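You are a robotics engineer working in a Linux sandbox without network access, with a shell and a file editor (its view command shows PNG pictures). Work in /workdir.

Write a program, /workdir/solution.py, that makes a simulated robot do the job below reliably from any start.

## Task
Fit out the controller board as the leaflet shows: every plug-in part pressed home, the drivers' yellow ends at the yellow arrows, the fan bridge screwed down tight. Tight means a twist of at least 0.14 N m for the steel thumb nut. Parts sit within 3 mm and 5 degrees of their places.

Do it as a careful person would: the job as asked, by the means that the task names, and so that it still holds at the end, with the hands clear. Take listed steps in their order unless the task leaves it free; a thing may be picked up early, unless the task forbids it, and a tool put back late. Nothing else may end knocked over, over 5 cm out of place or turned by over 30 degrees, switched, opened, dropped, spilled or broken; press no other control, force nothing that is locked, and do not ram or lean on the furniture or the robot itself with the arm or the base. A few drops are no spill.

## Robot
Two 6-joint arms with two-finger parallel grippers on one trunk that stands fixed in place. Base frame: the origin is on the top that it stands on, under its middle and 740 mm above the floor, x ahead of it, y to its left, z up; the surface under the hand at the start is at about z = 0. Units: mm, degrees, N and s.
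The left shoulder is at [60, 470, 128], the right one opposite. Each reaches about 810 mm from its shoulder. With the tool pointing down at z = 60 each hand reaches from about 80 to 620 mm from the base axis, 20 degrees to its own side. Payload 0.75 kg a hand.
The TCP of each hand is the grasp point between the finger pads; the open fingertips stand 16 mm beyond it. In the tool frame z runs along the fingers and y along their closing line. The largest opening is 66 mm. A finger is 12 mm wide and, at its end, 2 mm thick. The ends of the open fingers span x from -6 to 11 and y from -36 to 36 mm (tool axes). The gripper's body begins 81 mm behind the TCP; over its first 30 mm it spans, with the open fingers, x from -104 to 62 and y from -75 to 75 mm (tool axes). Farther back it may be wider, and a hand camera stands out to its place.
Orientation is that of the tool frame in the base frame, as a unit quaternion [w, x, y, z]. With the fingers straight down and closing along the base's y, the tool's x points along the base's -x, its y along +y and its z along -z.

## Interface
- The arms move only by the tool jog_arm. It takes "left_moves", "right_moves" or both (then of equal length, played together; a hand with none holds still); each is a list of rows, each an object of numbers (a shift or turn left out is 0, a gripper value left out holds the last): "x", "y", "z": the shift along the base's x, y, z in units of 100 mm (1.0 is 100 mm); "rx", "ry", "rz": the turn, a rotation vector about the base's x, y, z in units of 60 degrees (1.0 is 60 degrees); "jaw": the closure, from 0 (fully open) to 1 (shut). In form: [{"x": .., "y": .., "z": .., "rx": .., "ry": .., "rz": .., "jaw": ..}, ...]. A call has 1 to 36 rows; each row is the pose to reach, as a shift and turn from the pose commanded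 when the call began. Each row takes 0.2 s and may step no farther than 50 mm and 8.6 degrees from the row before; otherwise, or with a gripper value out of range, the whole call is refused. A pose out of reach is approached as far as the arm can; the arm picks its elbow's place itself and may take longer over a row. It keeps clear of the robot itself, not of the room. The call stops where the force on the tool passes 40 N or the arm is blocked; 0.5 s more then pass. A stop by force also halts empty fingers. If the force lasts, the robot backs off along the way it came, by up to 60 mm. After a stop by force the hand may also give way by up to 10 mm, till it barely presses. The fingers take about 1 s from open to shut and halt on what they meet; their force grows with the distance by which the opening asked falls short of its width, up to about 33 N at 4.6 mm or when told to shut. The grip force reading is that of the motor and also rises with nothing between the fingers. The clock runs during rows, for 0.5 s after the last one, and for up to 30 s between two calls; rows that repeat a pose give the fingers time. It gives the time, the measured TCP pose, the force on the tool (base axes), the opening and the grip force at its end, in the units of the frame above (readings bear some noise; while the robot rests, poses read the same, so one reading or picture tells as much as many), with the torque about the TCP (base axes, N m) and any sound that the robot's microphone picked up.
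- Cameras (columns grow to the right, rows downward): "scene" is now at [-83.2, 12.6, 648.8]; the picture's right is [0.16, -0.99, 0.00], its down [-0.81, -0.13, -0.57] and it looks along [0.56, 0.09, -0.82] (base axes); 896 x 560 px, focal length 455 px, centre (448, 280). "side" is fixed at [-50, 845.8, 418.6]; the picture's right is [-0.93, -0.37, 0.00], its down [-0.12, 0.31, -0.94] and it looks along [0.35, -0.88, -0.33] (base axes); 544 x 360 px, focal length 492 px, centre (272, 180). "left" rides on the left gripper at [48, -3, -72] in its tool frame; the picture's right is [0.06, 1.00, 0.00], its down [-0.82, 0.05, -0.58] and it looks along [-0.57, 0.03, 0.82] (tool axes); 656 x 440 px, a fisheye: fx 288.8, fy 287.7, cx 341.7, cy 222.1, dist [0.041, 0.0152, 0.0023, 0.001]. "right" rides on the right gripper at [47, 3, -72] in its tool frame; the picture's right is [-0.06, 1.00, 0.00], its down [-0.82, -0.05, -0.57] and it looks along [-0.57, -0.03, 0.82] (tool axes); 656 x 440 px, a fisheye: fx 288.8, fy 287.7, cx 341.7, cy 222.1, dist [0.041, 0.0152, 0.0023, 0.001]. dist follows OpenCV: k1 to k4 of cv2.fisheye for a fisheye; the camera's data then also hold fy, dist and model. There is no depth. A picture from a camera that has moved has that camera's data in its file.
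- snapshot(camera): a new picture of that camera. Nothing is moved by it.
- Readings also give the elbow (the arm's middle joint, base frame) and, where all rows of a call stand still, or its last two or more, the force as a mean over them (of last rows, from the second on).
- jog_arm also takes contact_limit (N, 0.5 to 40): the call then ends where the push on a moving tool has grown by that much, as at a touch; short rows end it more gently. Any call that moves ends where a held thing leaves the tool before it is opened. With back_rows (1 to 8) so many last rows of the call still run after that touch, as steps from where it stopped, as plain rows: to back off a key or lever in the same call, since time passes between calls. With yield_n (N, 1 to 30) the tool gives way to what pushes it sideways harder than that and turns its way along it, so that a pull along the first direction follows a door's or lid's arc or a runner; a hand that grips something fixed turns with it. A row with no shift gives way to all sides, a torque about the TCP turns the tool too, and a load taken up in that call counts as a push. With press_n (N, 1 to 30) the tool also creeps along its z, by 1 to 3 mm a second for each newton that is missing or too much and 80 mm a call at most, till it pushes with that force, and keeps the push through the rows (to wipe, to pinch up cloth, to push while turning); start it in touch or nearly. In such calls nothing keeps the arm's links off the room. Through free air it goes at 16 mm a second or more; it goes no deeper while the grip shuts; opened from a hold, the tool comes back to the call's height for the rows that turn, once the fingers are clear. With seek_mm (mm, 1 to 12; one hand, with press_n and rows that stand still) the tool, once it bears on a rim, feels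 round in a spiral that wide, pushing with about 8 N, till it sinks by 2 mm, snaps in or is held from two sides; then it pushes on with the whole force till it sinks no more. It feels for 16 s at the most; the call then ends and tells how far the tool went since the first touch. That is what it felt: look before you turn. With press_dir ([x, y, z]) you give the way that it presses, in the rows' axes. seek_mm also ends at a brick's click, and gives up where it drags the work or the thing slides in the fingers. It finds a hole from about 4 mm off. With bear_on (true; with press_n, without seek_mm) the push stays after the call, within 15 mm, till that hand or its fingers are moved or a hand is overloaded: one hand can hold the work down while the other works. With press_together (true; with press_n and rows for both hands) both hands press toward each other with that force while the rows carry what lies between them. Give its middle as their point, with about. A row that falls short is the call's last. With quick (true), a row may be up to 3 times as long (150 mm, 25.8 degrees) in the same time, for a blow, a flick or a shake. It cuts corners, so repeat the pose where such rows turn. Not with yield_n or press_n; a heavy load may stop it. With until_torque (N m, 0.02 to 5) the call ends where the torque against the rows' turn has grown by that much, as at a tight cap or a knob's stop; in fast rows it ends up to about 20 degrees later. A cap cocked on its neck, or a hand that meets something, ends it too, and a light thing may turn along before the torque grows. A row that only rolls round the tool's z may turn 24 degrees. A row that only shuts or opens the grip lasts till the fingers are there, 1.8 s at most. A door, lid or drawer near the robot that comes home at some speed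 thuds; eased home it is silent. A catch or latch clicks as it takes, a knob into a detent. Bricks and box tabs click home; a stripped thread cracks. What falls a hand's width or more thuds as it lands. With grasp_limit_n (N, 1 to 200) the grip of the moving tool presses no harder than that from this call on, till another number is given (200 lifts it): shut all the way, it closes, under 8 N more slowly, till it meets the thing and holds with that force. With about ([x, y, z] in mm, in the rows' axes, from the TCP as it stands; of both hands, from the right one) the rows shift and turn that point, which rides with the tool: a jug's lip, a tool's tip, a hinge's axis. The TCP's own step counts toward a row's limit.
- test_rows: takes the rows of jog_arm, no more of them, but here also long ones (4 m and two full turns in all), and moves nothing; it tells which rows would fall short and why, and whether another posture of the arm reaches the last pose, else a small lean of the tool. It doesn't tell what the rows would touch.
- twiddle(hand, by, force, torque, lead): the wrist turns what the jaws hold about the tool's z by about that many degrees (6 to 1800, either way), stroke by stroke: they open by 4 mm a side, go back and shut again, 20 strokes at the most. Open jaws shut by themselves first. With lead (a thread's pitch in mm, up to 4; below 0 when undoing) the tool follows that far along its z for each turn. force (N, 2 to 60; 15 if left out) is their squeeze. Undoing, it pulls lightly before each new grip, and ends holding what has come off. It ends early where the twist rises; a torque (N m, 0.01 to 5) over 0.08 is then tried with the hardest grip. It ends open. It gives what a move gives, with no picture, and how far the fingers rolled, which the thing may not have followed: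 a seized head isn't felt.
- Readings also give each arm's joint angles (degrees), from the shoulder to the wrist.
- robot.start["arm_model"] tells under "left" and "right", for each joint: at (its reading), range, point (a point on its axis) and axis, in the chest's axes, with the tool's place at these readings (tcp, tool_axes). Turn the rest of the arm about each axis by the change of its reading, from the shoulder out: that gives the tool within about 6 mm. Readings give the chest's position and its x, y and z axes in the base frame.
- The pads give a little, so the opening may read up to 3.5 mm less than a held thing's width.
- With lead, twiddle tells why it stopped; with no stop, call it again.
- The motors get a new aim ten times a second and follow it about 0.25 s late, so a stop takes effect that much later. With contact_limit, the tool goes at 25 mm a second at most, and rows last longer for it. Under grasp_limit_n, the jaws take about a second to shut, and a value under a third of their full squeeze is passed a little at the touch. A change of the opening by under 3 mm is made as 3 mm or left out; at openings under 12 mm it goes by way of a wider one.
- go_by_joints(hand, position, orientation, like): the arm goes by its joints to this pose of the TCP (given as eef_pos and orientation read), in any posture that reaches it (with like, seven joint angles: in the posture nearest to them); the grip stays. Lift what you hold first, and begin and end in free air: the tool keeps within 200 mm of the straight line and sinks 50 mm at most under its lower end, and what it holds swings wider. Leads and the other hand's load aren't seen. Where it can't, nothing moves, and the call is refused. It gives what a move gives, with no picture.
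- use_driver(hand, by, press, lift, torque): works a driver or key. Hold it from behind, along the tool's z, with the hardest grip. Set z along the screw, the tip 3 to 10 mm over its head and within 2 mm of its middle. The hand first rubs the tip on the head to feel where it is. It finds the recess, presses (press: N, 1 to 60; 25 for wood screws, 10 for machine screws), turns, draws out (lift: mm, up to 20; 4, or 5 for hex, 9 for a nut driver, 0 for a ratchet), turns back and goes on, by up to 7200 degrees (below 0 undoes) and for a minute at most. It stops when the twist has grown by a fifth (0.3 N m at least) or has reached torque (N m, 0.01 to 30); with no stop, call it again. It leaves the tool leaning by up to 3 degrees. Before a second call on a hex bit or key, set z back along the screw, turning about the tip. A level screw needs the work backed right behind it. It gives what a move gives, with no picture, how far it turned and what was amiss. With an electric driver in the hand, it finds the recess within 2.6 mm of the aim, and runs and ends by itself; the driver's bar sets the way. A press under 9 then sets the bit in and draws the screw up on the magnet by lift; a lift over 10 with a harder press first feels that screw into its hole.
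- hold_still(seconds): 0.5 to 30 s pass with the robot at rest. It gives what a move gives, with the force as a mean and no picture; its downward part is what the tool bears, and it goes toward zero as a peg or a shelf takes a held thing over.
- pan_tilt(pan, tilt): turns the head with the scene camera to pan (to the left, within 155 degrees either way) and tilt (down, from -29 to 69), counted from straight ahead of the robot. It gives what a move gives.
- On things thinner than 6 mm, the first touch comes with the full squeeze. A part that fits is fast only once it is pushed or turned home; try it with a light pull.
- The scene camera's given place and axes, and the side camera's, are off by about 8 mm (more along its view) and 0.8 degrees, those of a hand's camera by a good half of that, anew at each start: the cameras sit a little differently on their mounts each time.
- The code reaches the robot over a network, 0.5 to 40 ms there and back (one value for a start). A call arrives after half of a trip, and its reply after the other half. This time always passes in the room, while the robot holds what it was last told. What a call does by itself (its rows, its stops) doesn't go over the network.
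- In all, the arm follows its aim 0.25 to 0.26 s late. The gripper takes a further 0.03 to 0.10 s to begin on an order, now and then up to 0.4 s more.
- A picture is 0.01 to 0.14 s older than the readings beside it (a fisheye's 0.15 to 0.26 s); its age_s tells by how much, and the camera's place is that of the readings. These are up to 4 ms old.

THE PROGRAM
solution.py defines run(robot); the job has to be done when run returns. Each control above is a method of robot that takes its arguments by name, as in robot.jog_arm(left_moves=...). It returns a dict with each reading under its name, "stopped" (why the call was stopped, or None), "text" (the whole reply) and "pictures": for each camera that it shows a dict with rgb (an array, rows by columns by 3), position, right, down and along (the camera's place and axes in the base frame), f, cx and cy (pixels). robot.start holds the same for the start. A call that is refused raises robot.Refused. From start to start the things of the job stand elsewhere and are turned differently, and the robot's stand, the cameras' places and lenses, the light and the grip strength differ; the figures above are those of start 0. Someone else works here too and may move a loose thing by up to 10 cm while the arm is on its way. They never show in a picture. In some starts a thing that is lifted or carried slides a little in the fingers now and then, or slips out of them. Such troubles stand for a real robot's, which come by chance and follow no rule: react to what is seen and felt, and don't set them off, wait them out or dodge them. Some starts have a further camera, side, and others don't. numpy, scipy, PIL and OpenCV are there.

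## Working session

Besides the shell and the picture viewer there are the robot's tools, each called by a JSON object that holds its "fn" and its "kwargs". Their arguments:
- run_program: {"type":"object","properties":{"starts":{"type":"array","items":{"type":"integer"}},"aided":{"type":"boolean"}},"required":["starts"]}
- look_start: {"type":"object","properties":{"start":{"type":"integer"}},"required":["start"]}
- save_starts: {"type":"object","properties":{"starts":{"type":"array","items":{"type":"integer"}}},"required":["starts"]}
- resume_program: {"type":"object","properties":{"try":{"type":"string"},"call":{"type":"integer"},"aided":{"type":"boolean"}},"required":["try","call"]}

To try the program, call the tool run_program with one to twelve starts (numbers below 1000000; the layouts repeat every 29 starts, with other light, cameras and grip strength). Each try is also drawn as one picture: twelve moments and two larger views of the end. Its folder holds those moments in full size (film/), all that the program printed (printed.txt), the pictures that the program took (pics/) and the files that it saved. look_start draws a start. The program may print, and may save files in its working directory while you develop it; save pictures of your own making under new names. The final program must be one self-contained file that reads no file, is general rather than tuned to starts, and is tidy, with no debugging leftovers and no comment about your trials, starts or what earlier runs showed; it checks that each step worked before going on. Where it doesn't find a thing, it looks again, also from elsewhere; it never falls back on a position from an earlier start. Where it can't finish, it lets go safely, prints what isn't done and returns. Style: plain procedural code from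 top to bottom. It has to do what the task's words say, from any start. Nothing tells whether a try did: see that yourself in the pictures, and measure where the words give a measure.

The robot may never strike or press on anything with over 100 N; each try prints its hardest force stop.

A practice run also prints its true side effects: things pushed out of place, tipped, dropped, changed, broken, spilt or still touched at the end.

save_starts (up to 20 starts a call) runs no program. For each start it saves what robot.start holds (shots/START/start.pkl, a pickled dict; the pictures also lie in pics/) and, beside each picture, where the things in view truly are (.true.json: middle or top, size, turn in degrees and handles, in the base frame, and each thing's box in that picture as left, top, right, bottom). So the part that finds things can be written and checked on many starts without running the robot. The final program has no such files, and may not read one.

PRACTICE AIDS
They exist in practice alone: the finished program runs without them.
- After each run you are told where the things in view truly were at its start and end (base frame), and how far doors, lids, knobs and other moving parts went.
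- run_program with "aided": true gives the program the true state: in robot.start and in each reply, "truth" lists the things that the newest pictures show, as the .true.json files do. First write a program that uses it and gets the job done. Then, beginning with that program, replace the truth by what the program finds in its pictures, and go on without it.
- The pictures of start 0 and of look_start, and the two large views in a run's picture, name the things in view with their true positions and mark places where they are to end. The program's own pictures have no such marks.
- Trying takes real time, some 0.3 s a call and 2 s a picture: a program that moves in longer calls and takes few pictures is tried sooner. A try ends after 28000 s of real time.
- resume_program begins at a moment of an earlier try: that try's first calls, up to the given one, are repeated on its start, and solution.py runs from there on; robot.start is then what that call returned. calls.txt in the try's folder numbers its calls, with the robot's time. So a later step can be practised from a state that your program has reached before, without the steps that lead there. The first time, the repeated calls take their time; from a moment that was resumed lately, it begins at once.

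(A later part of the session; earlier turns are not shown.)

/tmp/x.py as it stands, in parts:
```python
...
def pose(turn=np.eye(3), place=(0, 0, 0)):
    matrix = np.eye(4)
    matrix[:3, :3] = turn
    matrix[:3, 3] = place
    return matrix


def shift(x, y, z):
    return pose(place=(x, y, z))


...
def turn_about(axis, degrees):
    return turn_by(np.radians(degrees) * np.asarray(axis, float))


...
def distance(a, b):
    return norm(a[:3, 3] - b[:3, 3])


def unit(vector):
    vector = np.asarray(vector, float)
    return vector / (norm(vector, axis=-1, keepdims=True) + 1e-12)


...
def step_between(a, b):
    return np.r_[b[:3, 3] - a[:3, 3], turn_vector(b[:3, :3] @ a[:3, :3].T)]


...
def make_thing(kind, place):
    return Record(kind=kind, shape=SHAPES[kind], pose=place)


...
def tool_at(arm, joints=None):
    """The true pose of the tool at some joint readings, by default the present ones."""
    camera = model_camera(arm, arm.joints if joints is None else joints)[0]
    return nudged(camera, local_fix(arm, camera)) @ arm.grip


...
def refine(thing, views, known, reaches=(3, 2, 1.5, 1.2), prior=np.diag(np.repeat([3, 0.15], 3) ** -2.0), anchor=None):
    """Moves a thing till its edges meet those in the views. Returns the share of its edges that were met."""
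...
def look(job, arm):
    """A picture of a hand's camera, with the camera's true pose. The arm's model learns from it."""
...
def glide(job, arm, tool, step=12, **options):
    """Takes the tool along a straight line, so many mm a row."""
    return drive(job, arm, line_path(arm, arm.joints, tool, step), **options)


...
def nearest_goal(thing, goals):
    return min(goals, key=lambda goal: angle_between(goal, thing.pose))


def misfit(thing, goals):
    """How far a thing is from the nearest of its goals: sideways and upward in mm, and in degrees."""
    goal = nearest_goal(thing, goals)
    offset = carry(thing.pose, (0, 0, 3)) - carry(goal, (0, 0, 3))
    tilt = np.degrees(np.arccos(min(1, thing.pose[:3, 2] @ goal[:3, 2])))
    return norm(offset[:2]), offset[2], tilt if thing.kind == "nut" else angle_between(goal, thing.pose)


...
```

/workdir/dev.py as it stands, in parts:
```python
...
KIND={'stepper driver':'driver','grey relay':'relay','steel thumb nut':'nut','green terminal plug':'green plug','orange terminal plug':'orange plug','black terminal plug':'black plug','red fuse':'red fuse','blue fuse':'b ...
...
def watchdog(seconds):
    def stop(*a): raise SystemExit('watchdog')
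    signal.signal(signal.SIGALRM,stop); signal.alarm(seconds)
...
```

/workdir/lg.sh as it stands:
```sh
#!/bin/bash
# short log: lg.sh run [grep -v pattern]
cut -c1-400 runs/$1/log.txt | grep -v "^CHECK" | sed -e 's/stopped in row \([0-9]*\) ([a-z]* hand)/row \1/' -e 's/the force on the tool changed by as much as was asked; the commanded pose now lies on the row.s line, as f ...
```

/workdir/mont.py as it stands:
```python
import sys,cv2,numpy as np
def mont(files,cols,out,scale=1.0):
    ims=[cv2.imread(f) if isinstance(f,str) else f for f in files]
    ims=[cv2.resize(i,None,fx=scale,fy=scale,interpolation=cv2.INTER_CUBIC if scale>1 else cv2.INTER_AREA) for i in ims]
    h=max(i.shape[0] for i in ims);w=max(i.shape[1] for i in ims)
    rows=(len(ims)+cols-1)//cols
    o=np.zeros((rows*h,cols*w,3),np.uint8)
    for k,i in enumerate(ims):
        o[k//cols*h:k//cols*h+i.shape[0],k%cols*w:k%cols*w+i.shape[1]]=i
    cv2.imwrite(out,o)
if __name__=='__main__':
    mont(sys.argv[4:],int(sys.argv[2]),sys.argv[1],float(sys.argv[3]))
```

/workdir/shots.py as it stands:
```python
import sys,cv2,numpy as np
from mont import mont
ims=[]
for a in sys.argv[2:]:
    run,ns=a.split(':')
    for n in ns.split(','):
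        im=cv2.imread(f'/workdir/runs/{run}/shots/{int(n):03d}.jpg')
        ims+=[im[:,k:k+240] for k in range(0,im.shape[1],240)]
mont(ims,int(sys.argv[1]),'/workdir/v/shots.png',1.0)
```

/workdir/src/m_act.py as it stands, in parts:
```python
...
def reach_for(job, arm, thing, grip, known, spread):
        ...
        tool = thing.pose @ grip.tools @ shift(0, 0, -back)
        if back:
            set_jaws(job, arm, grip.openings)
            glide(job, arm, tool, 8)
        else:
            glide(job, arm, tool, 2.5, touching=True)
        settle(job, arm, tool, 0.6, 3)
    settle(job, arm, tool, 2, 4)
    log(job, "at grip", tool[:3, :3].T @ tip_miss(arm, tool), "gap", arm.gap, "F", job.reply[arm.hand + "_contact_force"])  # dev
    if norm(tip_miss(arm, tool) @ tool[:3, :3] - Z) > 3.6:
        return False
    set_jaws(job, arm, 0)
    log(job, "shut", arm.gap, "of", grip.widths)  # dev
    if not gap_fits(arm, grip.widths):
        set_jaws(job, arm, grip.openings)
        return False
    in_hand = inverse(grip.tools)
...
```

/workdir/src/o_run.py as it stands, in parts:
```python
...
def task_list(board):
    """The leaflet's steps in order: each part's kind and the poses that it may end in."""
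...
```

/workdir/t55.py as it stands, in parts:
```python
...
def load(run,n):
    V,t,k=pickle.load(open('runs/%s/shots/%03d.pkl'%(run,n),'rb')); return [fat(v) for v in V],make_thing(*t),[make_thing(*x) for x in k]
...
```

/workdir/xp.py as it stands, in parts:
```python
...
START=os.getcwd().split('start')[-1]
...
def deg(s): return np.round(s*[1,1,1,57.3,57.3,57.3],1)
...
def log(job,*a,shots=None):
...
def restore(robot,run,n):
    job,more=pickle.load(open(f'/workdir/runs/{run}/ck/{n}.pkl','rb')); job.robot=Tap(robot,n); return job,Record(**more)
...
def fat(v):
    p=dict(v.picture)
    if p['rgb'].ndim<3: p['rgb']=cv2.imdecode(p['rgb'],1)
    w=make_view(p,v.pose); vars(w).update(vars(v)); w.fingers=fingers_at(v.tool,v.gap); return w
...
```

```bash
cd /workdir; grep -H "SEAT black\|inspect black" runs/031_*/log.txt | sed 's/runs.031_start//; s/.log.txt//' | cut -c1-170 | head -60
```

```text
21:2357/1729/363 inspect black plug trust 0.41 met 0.70 ok #146
21:2480/1814/383 inspect black plug trust 0.04 met 0.42 ok #153
21:2480/1815/383 SEAT black plug felt 0.0 aside 0.3 up -0.0 turn 2.4 true [241.0, 115.0, 25.0] yaw 91.0 tilt 0, off [-0.3  0.1 -0.2] tilt 2 
22:1834/1293/200 inspect black plug trust 0.38 met 0.63 ok #96
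22:1970/1380/219 inspect black plug trust 0.04 met 0.42 ok #103
22:1970/1381/219 SEAT black plug felt 0.0 aside 0.3 up -0.1 turn 2.9 true [241.0, 115.0, 25.0] yaw -90.0 tilt 1, off [-0.4  0.1 -0.3] tilt 3 
22:2001/1403/221 inspect black plug trust 0.04 met 0.41 ok #104
22:2001/1404/222 SEAT black plug felt 0.3 aside 0.8 up 0.3 turn 6.7 true [241.0, 115.0, 25.0] yaw -90.0 tilt 0, off [0.4 0.2 0.1] tilt 7 
22:2032/1426/224 inspect black plug trust 0.03 met 0.39 ok #105
22:2032/1427/224 SEAT black plug felt 0.5 aside 0.3 up -0.0 turn 2.9 true [241.0, 115.0, 25.0] yaw -90.0 tilt 0, off [-0.4  0.1 -0.3] tilt 3 
23:2404/1784/485 inspect black plug trust 0.27 met 0.52 ok #84
23:2528/1873/503 inspect black plug trust 0.04 met 0.41 ok #91
23:2528/1874/503 SEAT black plug felt 0.0 aside 0.4 up 0.7 turn 3.4 true [241.0, 115.0, 25.0] yaw -90.0 tilt 0, off [-0.6  0.1  0.5] tilt 3 
23:2560/1896/506 inspect black plug trust 0.04 met 0.40 ok #92
23:2560/1897/506 SEAT black plug felt 0.6 aside 1.1 up 0.6 turn 5.7 true [241.0, 115.0, 25.0] yaw -90.0 tilt 0, off [-1.3  0.2  0.4] tilt 5 
23:2591/1919/508 inspect black plug trust 0.03 met 0.36 true [241.0, 115.0, 25.0] yaw -90.0 tilt 0, off [-1.9 -1.   1.2] tilt 10 #93
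23:2591/1920/508 SEAT black plug felt 0.8 aside 1.8 up 1.4 turn 10.1 true [241.0, 115.0, 25.0] yaw -90.0 tilt 0, off [-1.9 -1.   1.2] tilt 10 
23:2603/1929/511 inspect black plug trust 0.03 met 0.37 true [241.0, 115.0, 25.0] yaw -90.0 tilt 0, off [-1.9 -1.1  1.3] tilt 10 #94
23:2634/1952/518 inspect black plug trust 0.05 met 0.72 true [241.0, 115.0, 25.0] yaw -90.0 tilt 0, off [140.5 -21.7 -19.2] tilt 89 #95
23:2666/1973/528 inspect black plug trust 0.01 met 0.37 true [241.0, 115.0, 25.0] yaw -90.0 tilt 0, off [174.9  84.2 -18.4] tilt 93 #96
23:2697/1995/536 inspect black plug trust 0.02 met 0.33 true [241.0, 115.0, 25.0] yaw -90.0 tilt 0, off [139.4 -40.3 -17.2] tilt 92 #97
23:2734/2019/547 inspect black plug trust -0.01 met 0.14 true [241.0, 115.0, 25.0] yaw -90.0 tilt 0, off [ 52.1 153.  -12.1] tilt 170 #98
23:2764/2041/555 inspect black plug trust 0.06 met 0.81 true [241.0, 115.0, 25.0] yaw -90.0 tilt 0, off [140.4 -20.1 -18.3] tilt 90 #99
23:2779/2051/560 inspect black plug trust 0.03 met 0.39 ok #100
23:2809/2072/568 inspect black plug trust 0.04 met 0.67 true [241.0, 115.0, 25.0] yaw -90.0 tilt 0, off [143.6  19.8 -11.9] tilt 43 #101
23:2841/2093/578 inspect black plug trust 0.03 met 0.39 true [241.0, 115.0, 25.0] yaw -90.0 tilt 0, off [-1.4 -1.   1.2] tilt 8 #102
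23:2870/2114/585 inspect black plug trust 0.04 met 0.67 true [241.0, 115.0, 25.0] yaw -90.0 tilt 0, off [141.6 -21.1 -19. ] tilt 96 #103
23:2901/2135/594 inspect black plug trust 0.04 met 0.40 ok #104
23:2931/2156/602 inspect black plug trust 0.06 met 0.86 true [241.0, 115.0, 25.0] yaw -90.0 tilt 0, off [141.5  39.5 -10.4] tilt 117 #105
23:2944/2165/605 inspect black plug trust 0.07 met 0.93 true [241.0, 115.0, 25.0] yaw -90.0 tilt 0, off [140.3 -19.9 -18.4] tilt 89 #106
23:2956/2174/608 inspect black plug trust 0.07 met 0.90 true [241.0, 115.0, 25.0] yaw -90.0 tilt 0, off [141.6  39.5 -10.3] tilt 116 #107
24:1685/1216/186 inspect black plug trust 0.45 met 0.70 ok #89
24:1838/1310/204 inspect black plug trust 0.03 met 0.36 ok #96
24:1838/1311/204 SEAT black plug felt 0.0 aside 0.3 up 0.3 turn 2.2 true [241.0, 115.0, 25.0] yaw 91.0 tilt 1, off [-0.3  0.1  0.1] tilt 2 
25:1802/1293/188 inspect black plug trust 0.33 met 0.58 ok #98
25:1916/1378/202 inspect black plug trust 0.06 met 0.48 ok #105
25:1916/1379/202 SEAT black plug felt 0.0 aside 0.4 up 0.1 turn 3.0 true [241.0, 115.0, 25.0] yaw 92.0 tilt 0, off [-0.1  0.  -0.2] tilt 3 
25:1947/1401/205 inspect black plug trust 0.05 met 0.46 ok #106
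25:1947/1402/205 SEAT black plug felt 0.8 aside 0.3 up 0.3 turn 2.6 true [241.0, 115.0, 25.0] yaw 92.0 tilt 0, off [-0.3  0.   0. ] tilt 2 
26:2270/1626/290 inspect black plug trust 0.50 met 0.75 ok #127
26:2513/1793/316 inspect black plug trust -0.06 met 0.10 true [162.0, 11.0, 5.0] yaw 114.0 tilt 90, off [-5.6 36.2 25.9] tilt 99 #136
26:2541/1814/322 inspect black plug trust 0.42 met 0.67 ok #137
26:2687/1924/342 inspect black plug trust 0.05 met 0.47 ok #146
26:2687/1925/342 SEAT black plug felt 0.0 aside 0.4 up 0.2 turn 3.5 true [241.0, 115.0, 25.0] yaw 92.0 tilt 0, off [-0.4  0.2 -0.1] tilt 3 
26:2720/1949/345 inspect black plug trust 0.05 met 0.43 ok #147
26:2720/1950/345 SEAT black plug felt 0.7 aside 0.3 up 0.1 turn 2.7 true [241.0, 115.0, 25.0] yaw 92.0 tilt 0, off [-0.3  0.1 -0.2] tilt 3 
27:1782/1258/191 inspect black plug trust 0.33 met 0.58 ok #94
27:1936/1355/207 inspect black plug trust 0.04 met 0.40 ok #101
27:1936/1356/207 SEAT black plug felt 0.0 aside 0.2 up 0.5 turn 2.8 true [241.0, 115.0, 25.0] yaw -88.0 tilt 1, off [-0.4 -0.1  0.3] tilt 3 
27:1968/1378/209 inspect black plug trust 0.04 met 0.41 ok #102
27:1968/1379/209 SEAT black plug felt 0.8 aside 0.3 up 0.4 turn 3.1 true [241.0, 115.0, 25.0] yaw -88.0 tilt 0, off [-0.2  0.1  0.1] tilt 3 
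27:1997/1399/212 inspect black plug trust 0.04 met 0.40 ok #103
27:1997/1400/212 SEAT black plug felt 1.1 aside 0.4 up 0.4 turn 2.8 true [241.0, 115.0, 25.0] yaw -88.0 tilt 0, off [-0.3  0.1  0.1] tilt 3 
28:1789/1275/187 inspect black plug trust 0.43 met 0.73 ok #99
28:1914/1361/209 inspect black plug trust 0.06 met 0.50 ok #106
28:1914/1362/209 SEAT black plug felt 0.0 aside 0.3 up 0.2 turn 3.3 true [241.0, 115.0, 25.0] yaw 92.0 tilt 0, off [-0.2 -0.  -0. ] tilt 2 
28:1946/1384/211 inspect black plug trust 0.06 met 0.49 ok #107
28:1946/1385/211 SEAT black plug felt 0.4 aside 0.6 up 0.2 turn 4.6 true [241.0, 115.0, 25.0] yaw 92.0 tilt 0, off [-0.3  0.3  0. ] tilt 4 
28:1977/1407/213 inspect black plug trust 0.06 met 0.49 ok #108
28:1977/1408/214 SEAT black plug felt 0.7 aside 0.4 up 0.1 turn 3.3 true [241.0, 115.0, 25.0] yaw 92.0 tilt 0, off [-0.2  0.1 -0.1] tilt 3 
```

```bash
cd /workdir; cat > t72.py <<'EOF'
from xp import *
import re,glob
watchdog(500)
rows=[]
for f in sorted(glob.glob('runs/031_*/log.txt')):
    L=open(f).read().split('\n')
    for i,l in enumerate(L):
        if ' SEAT ' in l:
            kind=re.search(r'SEAT (.*?) felt',l)[1]; n=int(re.search(r'#(\d+)',[x for x in L[max(0,i-4):i] if 'inspect' in x][-1])[1])
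            m=re.search(r'aside (\S+) up (\S+) turn (\S+) true \[(.*?)\] yaw \S+ tilt (\S+),',l)
            bad=float(m[2])>0.45 or float(m[3])>2.5
            if kind=='black plug' or bad: rows.append((f[:-8],n,kind,m.groups()))
for run,n,kind,g in rows:
    V,(k,p),K=pickle.load(open(f'{run}/shots/{n:03d}.pkl','rb')); V=[fat(v) for v in V]; K=[make_thing(*x) for x in K]
    goals=min([G for kk,G in task_list(K[0].pose) if kk==kind],key=lambda G:distance(G[0],p)); t=make_thing(k,p); goal=nearest_goal(t,goals)
    m0=refine(t,V,K,(1.2,))
    s=make_thing(k,goal); m1=refine(s,V,K,prior=np.diag(np.array([0.3,0.3,3,0.004,0.004,0.004])**-2),anchor=goal)
    print(run[-2:],n,kind,g,'free %.2f snug %.2f'%(m0,m1),np.round(misfit(s,goals),1))
EOF
timeout 500 python3 t72.py
```

```text
21 79 relay ('0.4', '0.5', '1.8', '279.0, 148.0, 31.0', '2') free 0.75 snug 0.73 [0.6 0.5 0.9]
21 153 black plug ('0.3', '-0.0', '2.4', '241.0, 115.0, 25.0', '0') free 0.41 snug 0.37 [0.1 0.1 0.2]
22 22 driver ('1.0', '1.4', '7.0', '322.0, 186.0, 29.0', '7') free 0.63 snug 0.47 [0.7 1.2 0.2]
22 85 green plug ('0.6', '0.2', '3.2', '241.0, 225.0, 25.0', '0') free 0.52 snug 0.50 [ 0.2 -0.   0.3]
22 94 orange plug ('0.4', '0.6', '2.2', '241.0, 170.0, 25.0', '0') free 0.58 snug 0.53 [0.2 0.3 0.1]
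22 95 orange plug ('0.5', '0.5', '2.0', '241.0, 170.0, 25.0', '0') free 0.57 snug 0.54 [0.2 0.3 0.1]
22 103 black plug ('0.3', '-0.1', '2.9', '241.0, 115.0, 25.0', '1') free 0.42 snug 0.38 [0.1 0.1 0.1]
22 104 black plug ('0.8', '0.3', '6.7', '241.0, 115.0, 25.0', '0') free 0.39 snug 0.36 [ 0.1 -0.1  0.1]
22 105 black plug ('0.3', '-0.0', '2.9', '241.0, 115.0, 25.0', '0') free 0.39 snug 0.37 [0.1 0.  0.1]
23 5 driver ('0.1', '0.4', '2.8', '321.0, 218.0, 28.0', '2') free 0.66 snug 0.63 [0.1 0.3 0.3]
23 91 black plug ('0.4', '0.7', '3.4', '241.0, 115.0, 25.0', '0') free 0.41 snug 0.37 [0.1 0.6 0.1]
23 92 black plug ('1.1', '0.6', '5.7', '241.0, 115.0, 25.0', '0') free 0.39 snug 0.34 [0.1 0.4 0.1]
23 93 black plug ('1.8', '1.4', '10.1', '241.0, 115.0, 25.0', '0') free 0.36 snug 0.34 [0.1 0.6 0. ]
24 96 black plug ('0.3', '0.3', '2.2', '241.0, 115.0, 25.0', '1') free 0.37 snug 0.34 [0.  0.4 0.1]
25 44 driver ('0.5', '3.2', '19.5', '321.0, 122.0, 30.0', '20') free 0.71 snug 0.35 [0.4 1.1 0.4]
25 105 black plug ('0.4', '0.1', '3.0', '241.0, 115.0, 25.0', '0') free 0.48 snug 0.42 [0.1 0.1 0.1]
25 106 black plug ('0.3', '0.3', '2.6', '241.0, 115.0, 25.0', '0') free 0.45 snug 0.41 [0.1 0.3 0.2]
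26 146 black plug ('0.4', '0.2', '3.5', '241.0, 115.0, 25.0', '0') free 0.47 snug 0.41 [0.  0.1 0.1]
26 147 black plug ('0.3', '0.1', '2.7', '241.0, 115.0, 25.0', '0') free 0.43 snug 0.43 [0.2 0.  0.1]
27 76 memory stick ('0.4', '0.3', '2.6', '278.0, 100.0, 35.0', '2') free 1.32 snug 0.91 [ 0.5 -0.2  0.8]
27 101 black plug ('0.2', '0.5', '2.8', '241.0, 115.0, 25.0', '1') free 0.39 snug 0.36 [0.2 0.5 0.1]
27 102 black plug ('0.3', '0.4', '3.1', '241.0, 115.0, 25.0', '0') free 0.41 snug 0.38 [0.1 0.3 0.1]
27 103 black plug ('0.4', '0.4', '2.8', '241.0, 115.0, 25.0', '0') free 0.41 snug 0.38 [0.2 0.3 0.1]
28 106 black plug ('0.3', '0.2', '3.3', '241.0, 115.0, 25.0', '0') free 0.49 snug 0.45 [0.1 0.2 0.1]
28 107 black plug ('0.6', '0.2', '4.6', '241.0, 115.0, 25.0', '0') free 0.48 snug 0.44 [0.1 0.3 0.1]
28 108 black plug ('0.4', '0.1', '3.3', '241.0, 115.0, 25.0', '0') free 0.48 snug 0.44 [0.2 0.2 0.1]
29 80 memory stick ('0.8', '2.3', '3.7', '278.0, 101.0, 37.0', '4') free 1.19 snug 0.83 [0.7 0.9 0.6]
29 90 green plug ('0.3', '0.4', '3.1', '241.0, 225.0, 25.0', '2') free 0.59 snug 0.56 [0.6 0.4 0.4]
29 109 black plug ('0.2', '0.2', '2.0', '241.0, 115.0, 25.0', '0') free 0.38 snug 0.35 [0.1 0.3 0.1]
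43 106 black plug ('0.3', '-0.1', '3.5', '241.0, 115.0, 25.0', '0') free 0.46 snug 0.41 [ 0.2 -0.1  0.1]
43 107 black plug ('0.2', '0.4', '2.7', '241.0, 115.0, 25.0', '0') free 0.42 snug 0.41 [0.1 0.3 0.2]
44 84 orange plug ('0.5', '0.5', '2.0', '241.0, 170.0, 25.0', '0') free 0.58 snug 0.54 [0.3 0.4 0.1]
44 96 black plug ('0.2', '0.0', '2.1', '241.0, 115.0, 25.0', '0') free 0.36 snug 0.33 [0.1 0.1 0.1]
63 5 driver ('0.5', '1.0', '4.8', '322.0, 218.0, 28.0', '5') free 0.71 snug 0.63 [0.5 0.8 0.3]
63 50 blue fuse ('0.2', '4.0', '23.9', '279.0, 196.0, 29.0', '24') free 0.58 snug 0.25 [0.3 2.2 0.2]
```

```bash
cd /workdir; ./lg.sh 031_start43 "REFUSED" 170 | sed -n '/task 13/,$p' | head -30; ./lg.sh 031_start63 "REFUSED\|lined\|push\|lower" 150 | grep -n "===\|inspect\|no plan\|failed\|search\|stock" | cut -c1-150 | sed -n '20,75p'
```

```text
2333/1634/256 === task 13 nut 
2382/1689/275 stock [('driver', 0.39, 'ok'), ('driver', 0.39, 'ok'), ('driver', 0.34, 'ok'), ('driver', 0.37, 'ok'), ('blue fuse', 0.11, 'ok'), ('red fuse', 0.14, 'ok'), 
2409/1700/277 inspect nut trust 0.03 met 0.53 true [321.0, 250.0, 61.0] yaw 48.0 tilt 0, off [-46.5 -5.2 -55.2] tilt 164 #121
2424/1712/281 search near [272. 251. 9.] [('nut', '0.05', 'true [253.0, 13.0, 129.0] yaw -31.0 tilt 41, off [ -38.2 26.4 -118.9] tilt 136')] 
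2439/1724/283 inspect nut trust -0.01 met 0.19 true [253.0, 13.0, 129.0] yaw -31.0 tilt 41, off [ -23. 24.2 -119.4] tilt 98 #122
2459/1740/290 search near [216. 43. 10.] [('nut', '0.03', 'true [253.0, 13.0, 129.0] yaw -31.0 tilt 41, off [ 54.8 6. -118.5] tilt 55')] 
2475/1749/292 inspect nut trust -0.00 met 0.24 true [253.0, 13.0, 129.0] yaw -31.0 tilt 41, off [ 47.5 10.2 -119.7] tilt 100 #123
2489/1761/296 search near [309. 23. 10.] [('nut', '0.08', 'true [278.0, 351.0, 13.0] yaw 96.0 tilt 0, off [-19.1 -53.8 -1.3] tilt 144')] 
2502/1770/298 inspect nut trust 0.01 met 0.27 true [278.0, 351.0, 13.0] yaw 96.0 tilt 0, off [-19.8 -45.7 -3.8] tilt 77 #124
2516/1782/301 search near [260. 301. 12.] [] 
2570/1839/319 stock [('driver', 0.39, 'ok'), ('driver', 0.39, 'ok'), ('driver', 0.34, 'ok'), ('driver', 0.37, 'ok'), ('blue fuse', 0.11, 'ok'), ('red fuse', 0.14, 'ok'), 
2594/1848/321 inspect nut trust 0.03 met 0.56 true [321.0, 250.0, 61.0] yaw 48.0 tilt 0, off [-86.4 -23.3 -50.6] tilt 80 #125
2609/1860/327 search near [237. 235. 9.] [('nut', '0.04', 'true [253.0, 13.0, 129.0] yaw -31.0 tilt 41, off [ -40.2 -36.6 -116.9] tilt 62')] 
2622/1869/329 inspect nut trust 0.01 met 0.35 true [253.0, 13.0, 129.0] yaw -31.0 tilt 41, off [ -24.9 -42.4 -120.3] tilt 83 #126
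2637/1881/334 search near [214. -20. 12.] [('nut', '0.03', 'true [321.0, 250.0, 61.0] yaw 48.0 tilt 0, off [ 105.2 -158.6 -54.6] tilt 57')] 
2652/1890/336 inspect nut trust 0.00 met 0.26 true [321.0, 250.0, 61.0] yaw 48.0 tilt 0, off [ 109.9 -145.8 -51.2] tilt 90 #127
2666/1902/340 search near [427. 95. 6.] [] 
2724/1960/359 stock [('driver', 0.39, 'ok'), ('driver', 0.39, 'ok'), ('driver', 0.34, 'ok'), ('driver', 0.37, 'ok'), ('blue fuse', 0.11, 'ok'), ('red fuse', 0.14, 'ok'), 
2749/1969/362 inspect nut trust 0.04 met 0.62 true [135.0, 184.0, 7.0] yaw 20.0 tilt 0, off [92.1 45.5 0.9] tilt 69 #128
2764/1981/368 search near [227. 234. 11.] [('nut', '0.04', 'true [253.0, 13.0, 129.0] yaw -31.0 tilt 41, off [ -38.7 32.2 -117.6] tilt 51')] 
2780/1990/370 inspect nut trust -0.01 met 0.17 true [253.0, 13.0, 129.0] yaw -31.0 tilt 41, off [ -29.3 19.2 -116.6] tilt 110 #129
2795/2002/375 search near [215. 49. 11.] [('nut', '0.03', 'true [135.0, 184.0, 7.0] yaw 20.0 tilt 0, off [ 92. -65.1 -0. ] tilt 72')] 
2809/2011/376 inspect nut trust 0.04 met 0.68 true [135.0, 184.0, 7.0] yaw 20.0 tilt 0, off [ 92.7 -65.1 -1.8] tilt 70 #130
2823/2023/381 search near [228. 123. 7.] [('nut', '0.13', 'true [253.0, 13.0, 129.0] yaw -31.0 tilt 41, off [ 36.9 83. -91.8] tilt 83')] 
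2839/2033/383 inspect nut trust -0.01 met 0.22 true [321.0, 250.0, 61.0] yaw 48.0 tilt 0, off [ -11.2 -141.6 -23.7] tilt 106 #131
2853/2045/387 search near [291. 100. 37.] [] 
2906/2100/403 stock [('driver', 0.39, 'ok'), ('driver', 0.39, 'ok'), ('driver', 0.34, 'ok'), ('driver', 0.37, 'ok'), ('blue fuse', 0.11, 'ok'), ('red fuse', 0.14, 'ok'), 
2930/2111/405 inspect nut trust 0.03 met 0.52 true [321.0, 250.0, 61.0] yaw 48.0 tilt 0, off [-48.9 -11.6 -54. ] tilt 27 #132
2945/2124/412 search near [275. 244. 7.] [('nut', '0.04', 'true [253.0, 13.0, 129.0] yaw -31.0 tilt 41, off [ -38.5 30. -115.6] tilt 134')] 
2962/2133/413 inspect nut trust 0.01 met 0.32 true [253.0, 13.0, 129.0] yaw -31.0 tilt 41, off [ -28.9 8.6 -119.3] tilt 74 #133
111:964/683/165 === task 4 blue fuse 
112:975/692/166 inspect blue fuse trust 0.56 met 0.81 ok #40
119:1020/725/172 inspect blue fuse trust 0.56 met 0.81 ok #43
137:1149/811/181 inspect blue fuse trust 0.08 met 0.59 ok #50
139:1159/821/182 inspect blue fuse trust 0.09 met 0.59 ok #51
148:1245/882/188 inspect blue fuse trust 0.09 met 0.61 ok #55
151:1245/883/188 === task 5 red fuse 
152:1254/892/189 inspect red fuse trust 0.64 met 0.89 ok #56
167:1356/970/198 inspect red fuse trust 0.24 met 0.63 ok #63
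170:1356/971/198 === task 6 relay 
171:1364/980/199 inspect relay trust 0.25 met 0.65 ok #64
192:1471/1055/207 put failed 
194:1496/1074/210 inspect relay trust -0.07 met 0.08 true [194.0, -19.0, 24.0] yaw -180.0 tilt 1, off [ 8.5 3. 15.3] tilt 77 #69
195:1510/1086/214 search near [186. -19. 19.] [] 
196:1564/1143/247 stock [('driver', 0.52, 'ok'), ('driver', 0.45, 'ok'), ('driver', 0.45, 'ok'), ('driver', 0.46, 'ok'), ('blue fuse', 0.09, 'ok'), ('
197:1602/1152/248 inspect relay trust 0.19 met 0.60 ok #70
204:1629/1170/251 put failed 
206:1647/1186/258 search near [198. 2. 88.] [('relay', '0.16', 'true [197.0, 23.0, 30.0] yaw -179.0 tilt 6, off [148.7 34.3 -16.7] tilt 86')] 
207:1667/1199/261 inspect relay trust -0.05 met 0.20 true [197.0, 23.0, 30.0] yaw -179.0 tilt 6, off [148.7 34.6 -14.2] tilt 53 #73
208:1683/1212/267 search near [339. 57. 13.] [('relay', '0.05', 'true [197.0, 23.0, 30.0] yaw -179.0 tilt 6, off [-14.1 -3.5 -5.3] tilt 39')] 
209:1700/1223/270 inspect relay trust -0.06 met 0.10 true [197.0, 23.0, 30.0] yaw -179.0 tilt 6, off [ 2.7 10.7 2.9] tilt 48 #74
210:1715/1235/275 search near [177. 19. 25.] [('relay', '0.03', 'true [197.0, 23.0, 30.0] yaw -179.0 tilt 6, off [233.8 85.5 -19.7] tilt 92')] 
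211:1728/1244/277 inspect relay trust -0.04 met 0.07 true [197.0, 23.0, 30.0] yaw -179.0 tilt 6, off [233.7 84. -11.9] tilt 169 #75
212:1742/1256/280 search near [425. 108. 10.] [] 
213:1797/1313/316 stock [('driver', 0.52, 'ok'), ('driver', 0.45, 'ok'), ('driver', 0.45, 'ok'), ('driver', 0.46, 'ok'), ('blue fuse', 0.09, 'ok'), ('
214:1836/1322/318 inspect relay trust 0.15 met 0.55 ok #76
251:2002/1441/329 put failed 
253:2028/1460/332 inspect relay trust -0.07 met 0.08 true [183.0, -66.0, 26.0] yaw 90.0 tilt 7, off [ 1.4 -12.1 18.4] tilt 75 #82
254:2042/1472/335 search near [171. -69. 26.] [] 
255:2097/1529/370 stock [('driver', 0.52, 'ok'), ('driver', 0.45, 'ok'), ('driver', 0.45, 'ok'), ('driver', 0.46, 'ok'), ('blue fuse', 0.09, 'ok'), ('
256:2174/1584/410 stock [('driver', 0.52, 'ok'), ('driver', 0.45, 'ok'), ('driver', 0.45, 'ok'), ('driver', 0.46, 'ok'), ('blue fuse', 0.09, 'ok'), ('
257:2251/1639/448 stock [('driver', 0.52, 'ok'), ('driver', 0.45, 'ok'), ('driver', 0.45, 'ok'), ('driver', 0.46, 'ok'), ('blue fuse', 0.09, 'ok'), ('
258:2289/1648/450 inspect relay trust 0.18 met 0.52 ok #83
265:2317/1667/453 lift failed 0.0 
266:2321/1669/453 take failed 
267:2332/1680/455 inspect relay trust 0.18 met 0.46 ok #86
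276:2413/1743/463 inspect relay trust -0.07 met 0.06 true [273.0, 136.0, 58.0] yaw 79.0 tilt 10, off [ 18.2 -13.2 -19.9] tilt 91 #90
278:2413/1743/463 === task 7 memory stick 
279:2427/1755/467 search near [272. 147. 30.] [('memory stick', '0.25', 'true [260.0, 98.0, 36.0] yaw 176.0 tilt 82, off [-31.3 205.8 -17.5] tilt 37')
280:2441/1764/468 inspect memory stick trust 0.01 met 0.29 true [260.0, 98.0, 36.0] yaw 176.0 tilt 82, off [-26.4 212.4 -14.1] tilt 30 #91
281:2455/1776/473 search near [222. 303. 18.] [('memory stick', '0.14', 'true [260.0, 98.0, 36.0] yaw 176.0 tilt 82, off [-17.2 53.4 4.1] tilt 121')] 
282:2469/1786/475 inspect memory stick trust -0.01 met 0.11 true [260.0, 98.0, 36.0] yaw 176.0 tilt 82, off [ -53.9 -207.5 -31.4] tilt 95 #92
283:2483/1798/477 search near [ 201. -121. 10.] [('memory stick', '0.39', 'true [260.0, 98.0, 36.0] yaw 176.0 tilt 82, off [ 41.4 -62.4 -18.1] tilt 11
284:2495/1807/479 inspect memory stick trust 0.07 met 0.44 true [260.0, 98.0, 36.0] yaw 176.0 tilt 82, off [ 33.3 -66.3 -9.9] tilt 80 #93
289:2526/1826/482 take failed 
290:2540/1837/484 inspect memory stick trust 0.21 met 0.80 true [260.0, 96.0, 36.0] yaw 174.0 tilt 82, off [-14.1 51.3 -1.2] tilt 107 #96
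296:2564/1854/486 take failed 
297:2575/1865/488 inspect memory stick trust 0.03 met 0.33 true [247.0, 94.0, 34.0] yaw 158.0 tilt 83, off [ 21.4 -55.4 -4.9] tilt 76 #99
298:2589/1877/492 search near [287. 31. 26.] [('memory stick', '0.18', 'true [247.0, 94.0, 34.0] yaw 158.0 tilt 83, off [ -22.6 -108.3 -20.3] tilt 80'
299:2602/1886/494 inspect memory stick trust 0.11 met 0.53 true [247.0, 94.0, 34.0] yaw 158.0 tilt 83, off [ -23.2 -107.7 -19.1] tilt 81 #100
304:2628/1905/496 take failed 
305:2638/1914/497 inspect memory stick trust 0.02 met 0.29 true [249.0, 97.0, 34.0] yaw 157.0 tilt 82, off [ -23. -103. -4.2] tilt 119 #103
306:2652/1926/501 search near [218. -15. 15.] [('memory stick', '0.32', 'true [249.0, 97.0, 34.0] yaw 157.0 tilt 82, off [-76.2 -59.7 -28. ] tilt 83')
307:2664/1935/502 inspect memory stick trust 0.27 met 0.52 true [249.0, 97.0, 34.0] yaw 157.0 tilt 82, off [-76.4 -59.6 -28.6] tilt 82 #104
312:2695/1955/504 take failed 
313:2706/1965/506 inspect memory stick trust -0.02 met 0.21 true [252.0, 91.0, 34.0] yaw 158.0 tilt 82, off [-64. -55.1 -8.6] tilt 91 #107
```

```bash
cd /workdir; for r in 032_start26 032_start63; do grep -v REFUSED runs/$r/log.txt | cut -c1-330 | tail -9; ls runs/$r/ck runs/$r/shots | head -12; done; python3 shots.py 1 032_start26:1,2,3 032_start63:1,2,3
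```

```text
55/62/40 stock [('red fuse', np.float64(0.64), 'ok'), ('driver', np.float64(0.56), 'ok'), ('orange plug', np.float64(0.52), 'ok'), ('green plug', np.float64(0.52), 'ok'), ('driver', np.float64(0.5), 'ok'), ('relay', np.float64(0.45), 'ok'), ('driver', np.float64(0.38), 'ok'), ('blue fuse', np.float64(0.54), 'ok'), ('nut', np.flo
94/71/41 inspect driver trust 0.52 met 0.64 ok #1
94/71/43 in holder [[1.0, 0.0, 0.0, -0.82], [-0.0, 1.0, -0.0, -15.05], [-0.0, 0.0, 1.0, 13.01], [0.0, 0.0, 0.0, 1.0]] 
99/74/43 reach left 11 met 0.65 [-0.4  0.2  0.6  0.   0.8  0.3] fix [-0.  -0.2  0.1  0.   0.   0. ] #2
106/80/44 reach left 0 met 0.64 [-0.6  0.2  1.1  0.   0.7  0.3] fix [-0.1 -0.1  0.3  0.   0.   0. ] #3
112/84/44 at grip [-0.23 -0.82 -0.02] gap 22.1 F [-0.9, 0.1, -1.0] 
113/85/44 shut 11.8 of 12.7 
113/85/44 True 
CHECKPOINT 85 gripped
runs/032_start26/ck:
85.pkl

runs/032_start26/shots:
001.jpg
001.pkl
002.jpg
002.pkl
003.jpg
003.pkl
54/62/43 stock [('green plug', np.float64(0.56), 'ok'), ('orange plug', np.float64(0.55), 'ok'), ('red fuse', np.float64(0.54), 'ok'), ('driver', np.float64(0.47), 'ok'), ('driver', np.float64(0.44), 'ok'), ('driver', np.float64(0.39), 'ok'), ('relay', np.float64(0.38), 'ok'), ('nut', np.float64(0.63), 'ok'), ('nut', np.float64(
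93/71/44 inspect relay trust 0.26 met 0.67 ok #1
93/71/46 in holder [[-0.01, -1.0, 0.01, 75.02], [1.0, -0.01, -0.02, 1.16], [0.02, 0.01, 1.0, 14.78], [0.0, 0.0, 0.0, 1.0]] 
102/76/46 reach left 11 met 0.59 [-0.  -0.1 -0.2  0.1 -0.2 -0.5] fix [-0.2  0.1 -0.2 -0.  -0.1  0. ] #2
108/82/47 reach left 0 met 0.67 [ 0.1 -0.1 -0.1  0.  -0.1 -0.4] fix [-0.4  0.2 -0.2 -0.1 -0.2 -0. ] #3
113/85/47 at grip [0.29 0.21 0.24] gap 24.6 F [-2.4, 4.5, -1.5] 
114/86/47 shut 14.4 of 15.2 
114/86/47 True 
CHECKPOINT 86 gripped
runs/032_start63/ck:
86.pkl

runs/032_start63/shots:
001.jpg
001.pkl
002.jpg
002.pkl
003.jpg
003.pkl
```

View /workdir/v/shots.png

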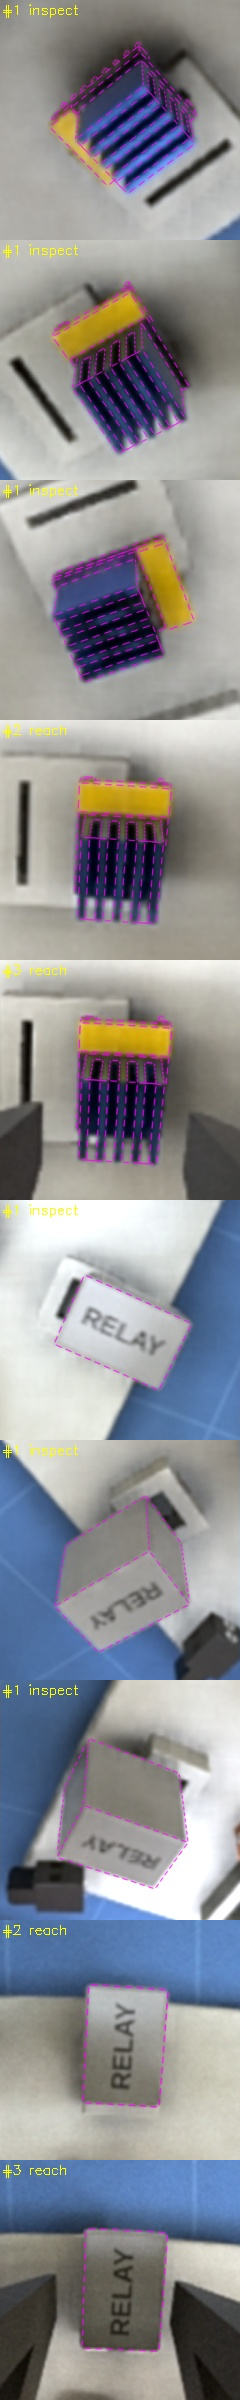

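```bash
cd /workdir; cat > solution.py <<'EOF'
import sys; sys.path.insert(0,'/workdir')
from xp import *
def state(job,arm,holder,tag):
    view=look(job,arm); h=make_thing(holder.kind,holder.pose); met=refine(h,[view],[job.board],(8,6,4,3,2,1.5),FREE)
    T=[(o['centre'],o.get('tilt')) for n,l in job.robot.truth.items() if n==holder.kind or KIND.get(n)==arm.held.kind for o in l if norm(np.subtract(o['centre'],tool_at(arm)[:3,3]))<(120 if n==holder.kind else 25)]
    log(job,tag,'holder met %.2f'%met,deg(step_between(holder.pose,h.pose)),T,'gap',arm.gap,'F',job.reply[arm.hand+'_contact_force'],shots=([view],h,[job.board]))
def run(robot):
    n={'26':85,'63':86}[START]; job,m=restore(robot,'032_start'+START,n); arm=job.arms[m.hand]; holder=m.holder; first=tool_at(arm); pivot=m.thing.pose[:3,3]
    def turned(axis,a,up=0): return shift(*(pivot+up*Z))@pose(turn_about(axis,a))@shift(*-pivot)@first
    def test(tag):
        glide(job,arm,shift(0,0,11)@first,3,touching=True); state(job,arm,holder,tag+' lifted'); glide(job,arm,first,3,touching=True)
    test('plain')
    stiff=unit(np.cross(first[:3,1],Z))
    for name,axis,angle in (('rock12',stiff,12),('rock25',stiff,25),('soft',np.cross(stiff,Z),20),('twist',Z,20)):
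        for a in (angle,-angle):
            glide(job,arm,turned(axis,a,1),3,touching=True); state(job,arm,holder,'%s %d'%(name,a))
        glide(job,arm,first,3,touching=True); test(name)
EOF
```

```text
(no output)
```

{"fn": "resume_program", "kwargs": {"try": "032_start26", "call": 85, "aided": true}}

```text
start 26: the program ran to its end; ended at 158 s after 35 calls; force stops 0; side effects: ctl driver is still touched; picture: runs/034_start26/film.png
truly, at the start (base frame, mm): fan bridge middle [454.0, 146.0, 23.0], turned -100.0 degrees; stepper driver middle [289.0, 333.0, 19.0], turned -90.0 degrees; stepper driver middle [164.0, 281.0, 12.0], turned 100.0 degrees; stepper driver middle [314.0, 412.0, 10.0], turned 94.0 degrees; stepper driver middle [435.0, 264.0, 12.0], turned -60.0 degrees; red fuse middle [89.0, 33.0, 3.0], turned 164.0 degrees; blue fuse middle [458.0, 12.0, 3.0], turned 106.0 degrees; grey relay middle [127.0, 190.0, 8.0], turned -14.0 degrees; memory stick middle [268.0, -34.0, 28.0], turned -90.0 degrees; green terminal plug middle [295.0, 40.0, 12.0], turned 53.0 degrees; orange terminal plug middle [297.0, -17.0, 12.0], turned 135.0 degrees; black terminal plug middle [464.0, -80.0, 5.0], turned -58.0 degrees; steel thumb nut middle [70.0, 320.0, 7.0], turned 148.0 degrees; steel thumb nut middle [210.0, 215.0, 9.0], turned 156.0 degrees; black thumb nut middle [280.0, 630.0, 94.0], turned -90.0 degrees; motor pinion middle [280.0, 595.0, 60.0], turned to 0.0 degrees (shut 0.0, open 360.0)
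truly, at the end (base frame, mm): fan bridge middle [454.0, 146.0, 23.0], turned -100.0 degrees; stepper driver middle [289.0, 332.0, 19.0], turned -90.0 degrees; stepper driver middle [164.0, 281.0, 12.0], turned 100.0 degrees; stepper driver middle [306.0, 416.0, 10.0], turned 100.0 degrees; stepper driver middle [435.0, 264.0, 12.0], turned -60.0 degrees; red fuse middle [89.0, 33.0, 3.0], turned 164.0 degrees; blue fuse middle [458.0, 12.0, 3.0], turned 106.0 degrees; grey relay middle [127.0, 190.0, 8.0], turned -14.0 degrees; memory stick middle [268.0, -34.0, 28.0], turned -90.0 degrees; green terminal plug middle [295.0, 40.0, 12.0], turned 53.0 degrees; orange terminal plug middle [297.0, -17.0, 12.0], turned 135.0 degrees; black terminal plug middle [464.0, -80.0, 5.0], turned -58.0 degrees; steel thumb nut middle [70.0, 320.0, 7.0], turned 148.0 degrees; steel thumb nut middle [210.0, 215.0, 9.0], turned 156.0 degrees; driver holder middle [290.0, 347.0, 6.0], turned -90.0 degrees; red scrap tray middle [294.0, 475.0, 12.0], turned -90.0 degrees
truly, parts that move: motor pinion turns from 0 (shut) to 360 (open) degrees: 0 at the start, 0 to 0 on the way, 0 at the end
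```

{"fn": "resume_program", "kwargs": {"try": "032_start63", "call": 86, "aided": true}}

```text
start 63: the program crashed; ended at 120 s after 5 calls; force stops 0; side effects: ctl relay is still touched; picture: runs/035_start63/film.png
truly, at the start (base frame, mm): fan bridge middle [460.0, 165.0, 23.0], turned -99.0 degrees; stepper driver middle [227.0, 372.0, 18.0], turned -85.0 degrees; stepper driver middle [170.0, 298.0, 14.0], turned -52.0 degrees; stepper driver middle [478.0, 347.0, 12.0], turned 15.0 degrees; stepper driver middle [309.0, 315.0, 14.0], turned 58.0 degrees; red fuse middle [182.0, -30.0, 3.0], turned 163.0 degrees; blue fuse middle [386.0, 263.0, 3.0], turned 136.0 degrees; grey relay middle [441.0, -4.0, 24.0], turned -4.0 degrees; memory stick middle [343.0, -25.0, 28.0], turned -94.0 degrees; green terminal plug middle [197.0, 98.0, 6.0], turned -35.0 degrees; orange terminal plug middle [392.0, 0.0, 12.0], turned 79.0 degrees; black terminal plug middle [447.0, 41.0, 11.0], turned 58.0 degrees; steel thumb nut middle [130.0, 197.0, 7.0], turned -54.0 degrees; steel thumb nut middle [403.0, 339.0, 7.0], turned 177.0 degrees; red scrap tray middle [295.0, 472.0, 12.0], turned -90.0 degrees; motor pinion middle [280.0, 595.0, 60.0], turned to 0.0 degrees (shut 0.0, open 360.0)
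truly, at the end (base frame, mm): fan bridge middle [460.0, 165.0, 23.0], turned -99.0 degrees; stepper driver middle [227.0, 372.0, 18.0], turned -85.0 degrees; stepper driver middle [170.0, 298.0, 14.0], turned -52.0 degrees; stepper driver middle [478.0, 347.0, 12.0], turned 15.0 degrees; stepper driver middle [309.0, 315.0, 14.0], turned 58.0 degrees; red fuse middle [182.0, -30.0, 3.0], turned 163.0 degrees; blue fuse middle [386.0, 263.0, 3.0], turned 136.0 degrees; grey relay middle [442.0, -1.0, 25.0], turned -4.0 degrees; memory stick middle [344.0, -24.0, 29.0], turned -93.0 degrees; green terminal plug middle [197.0, 98.0, 6.0], turned -35.0 degrees; orange terminal plug middle [393.0, 1.0, 13.0], turned 79.0 degrees; black terminal plug middle [448.0, 42.0, 11.0], turned 86.0 degrees; steel thumb nut middle [130.0, 197.0, 7.0], turned -54.0 degrees; steel thumb nut middle [403.0, 339.0, 7.0], turned 177.0 degrees; plug holder middle [367.0, 0.0, 8.0], turned -93.0 degrees; bridge rest middle [460.0, 165.0, 6.0], turned -99.0 degrees
truly, parts that move: motor pinion turns from 0 (shut) to 360 (open) degrees: 0 at the start, 0 to 0 on the way, 0 at the end
Traceback (most recent call last):
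  File "solution.py", line 16, in run
    glide(job,arm,turned(axis,a,1),3,touching=True); state(job,arm,holder,'%s %d'%(name,a))
    ~~~~~^^^^^^^^^^^^^^^^^^^^^^^^^^^^^^^^^^^^^^^^^^
  File "/workdir/src/h_move.py", line 134, in glide
    return drive(job, arm, line_path(arm, arm.joints, tool, step), **options)
  File "/workdir/src/h_move.py", line 104, in drive
    reply = play(job, arm, [chain(arm, aim)[0] for aim in aims], jaw, **options)
  File "/workdir/src/h_move.py", line 27, in play
    count = int(max(distance(first, command) / ROW_MM, angle_between(first, command) / ROW_DEGREES)) + 1
            ~~~^^^^^^^^^^^^^^^^^^^^^^^^^^^^^^^^^^^^^^^^^^^^^^^^^^^^^^^^^^^^^^^^^^^^^^^^^^^^^^^^^^^^^
ValueError: cannot convert float NaN to integer
```

```bash
cd /workdir; for r in $(ls -d runs/* | tail -2); do echo $r; cut -c1-220 $r/log.txt; done
```

```text
runs/034_start26
115/87/1 plain lifted holder met 0.68 [-0.7 -0.5  8.7 -0.5  0.2 -0.1] [([289.0, 347.0, 15.0], 1), ([288.0, 332.0, 28.0], 0)] gap 11.8 F [-2.5, 0.9, -4.2] #1
118/90/1 rock12 12 holder met 0.70 [-0.2 -0.8  3.   3.5 -0.  -0. ] [([290.0, 347.0, 9.0], 4), ([289.0, 330.0, 21.0], 7)] gap 12.0 F [-0.3, 2.2, 3.9] #2
121/92/1 rock12 -12 holder met 0.67 [ 0.5 -1.4  3.3 -3.8 -0.2 -0. ] [([290.0, 347.0, 10.0], 4), ([290.0, 333.0, 22.0], 8)] gap 12.0 F [0.1, -0.9, 2.7] #3
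124/95/1 rock12 lifted holder met 0.21 [ 0.3 -1.2  2.7 -5.3  1.8 -0.2] [([289.0, 348.0, 17.0], 1), ([288.0, 333.0, 29.0], 1)] gap 11.8 F [-0.6, 1.3, -3.4] #4
128/98/2 rock25 25 holder met 0.36 [ 0.6 -2.1  4.   4.4 -1.  -0.1] [([290.0, 345.0, 13.0], 8), ([289.0, 328.0, 23.0], 12)] gap 13.4 F [-1.6, 3.6, 6.1] #5
131/100/2 rock25 -25 holder met 0.40 [ 0.1 -0.7  3.7 -5.5 -0.6 -0.5] [([290.0, 348.0, 11.0], 6), ([289.0, 335.0, 24.0], 11)] gap 13.7 F [-2.6, -4.3, 2.5] #6
135/103/2 rock25 lifted holder met 0.24 [-0.5 -1.2  3.6 -1.8  0.5  0.3] [([288.0, 348.0, 18.0], 1), ([287.0, 333.0, 30.0], 2)] gap 11.8 F [1.2, 0.2, -2.7] #7
139/106/2 soft 20 holder met 0.49 [-3.6 -1.5  3.3 -0.5 -2.  -0.3] [([286.0, 346.0, 10.0], 2), ([284.0, 331.0, 22.0], 6)] gap 11.8 F [-0.6, 1.2, -1.7] #8
142/108/2 soft -20 holder met 0.71 [ 3.1 -1.1 -0.2 -0.1  0.   0.9] [([293.0, 347.0, 6.0], 0), ([293.0, 332.0, 19.0], 2)] gap 11.8 F [-0.7, 1.1, -1.4] #9
146/111/2 soft lifted holder met 0.26 [ 0.2 -1.4  3.3 -6.6  0.3  0. ] [([288.0, 348.0, 17.0], 1), ([287.0, 333.0, 30.0], 3)] gap 11.8 F [-0.5, 0.0, -3.2] #10
150/114/2 twist 20 holder met 0.12 [ 0.1 -0.2  0.4 -3.5  0.4  2. ] [([286.0, 347.0, 8.0], 1), ([291.0, 332.0, 21.0], 3)] gap 11.8 F [1.3, -0.6, -1.8] #11
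153/116/3 twist -20 holder met 0.09 [ 0.2  0.3 -0.8 -1.5  2.2 -0.5] [([294.0, 347.0, 6.0], 0), ([288.0, 333.0, 19.0], 3)] gap 11.8 F [-0.9, 0.4, -2.5] #12
156/119/3 twist lifted holder met 0.42 [-1.2 -0.   8.6 -1.2  1.5 -0.1] [([289.0, 348.0, 16.0], 1), ([288.0, 333.0, 29.0], 3)] gap 11.8 F [-0.9, 0.4, -3.7] #13
runs/035_start63
116/88/1 plain lifted holder met 0.25 [ 0.6 -0.1  2.6 -0.4 -2.4  0.1] [([367.0, 0.0, 16.0], 1), ([441.0, -4.0, 33.0], 0)] gap 14.4 F [3.9, -6.6, -0.3] #1
120/91/1 rock12 12 holder met 0.42 [ 1.2  1.   1.  -0.   0.1  0. ] [([367.0, 0.0, 8.0], 1), ([442.0, -1.0, 25.0], 10)] gap 14.4 F [-0.5, 0.9, 0.6] #2
```

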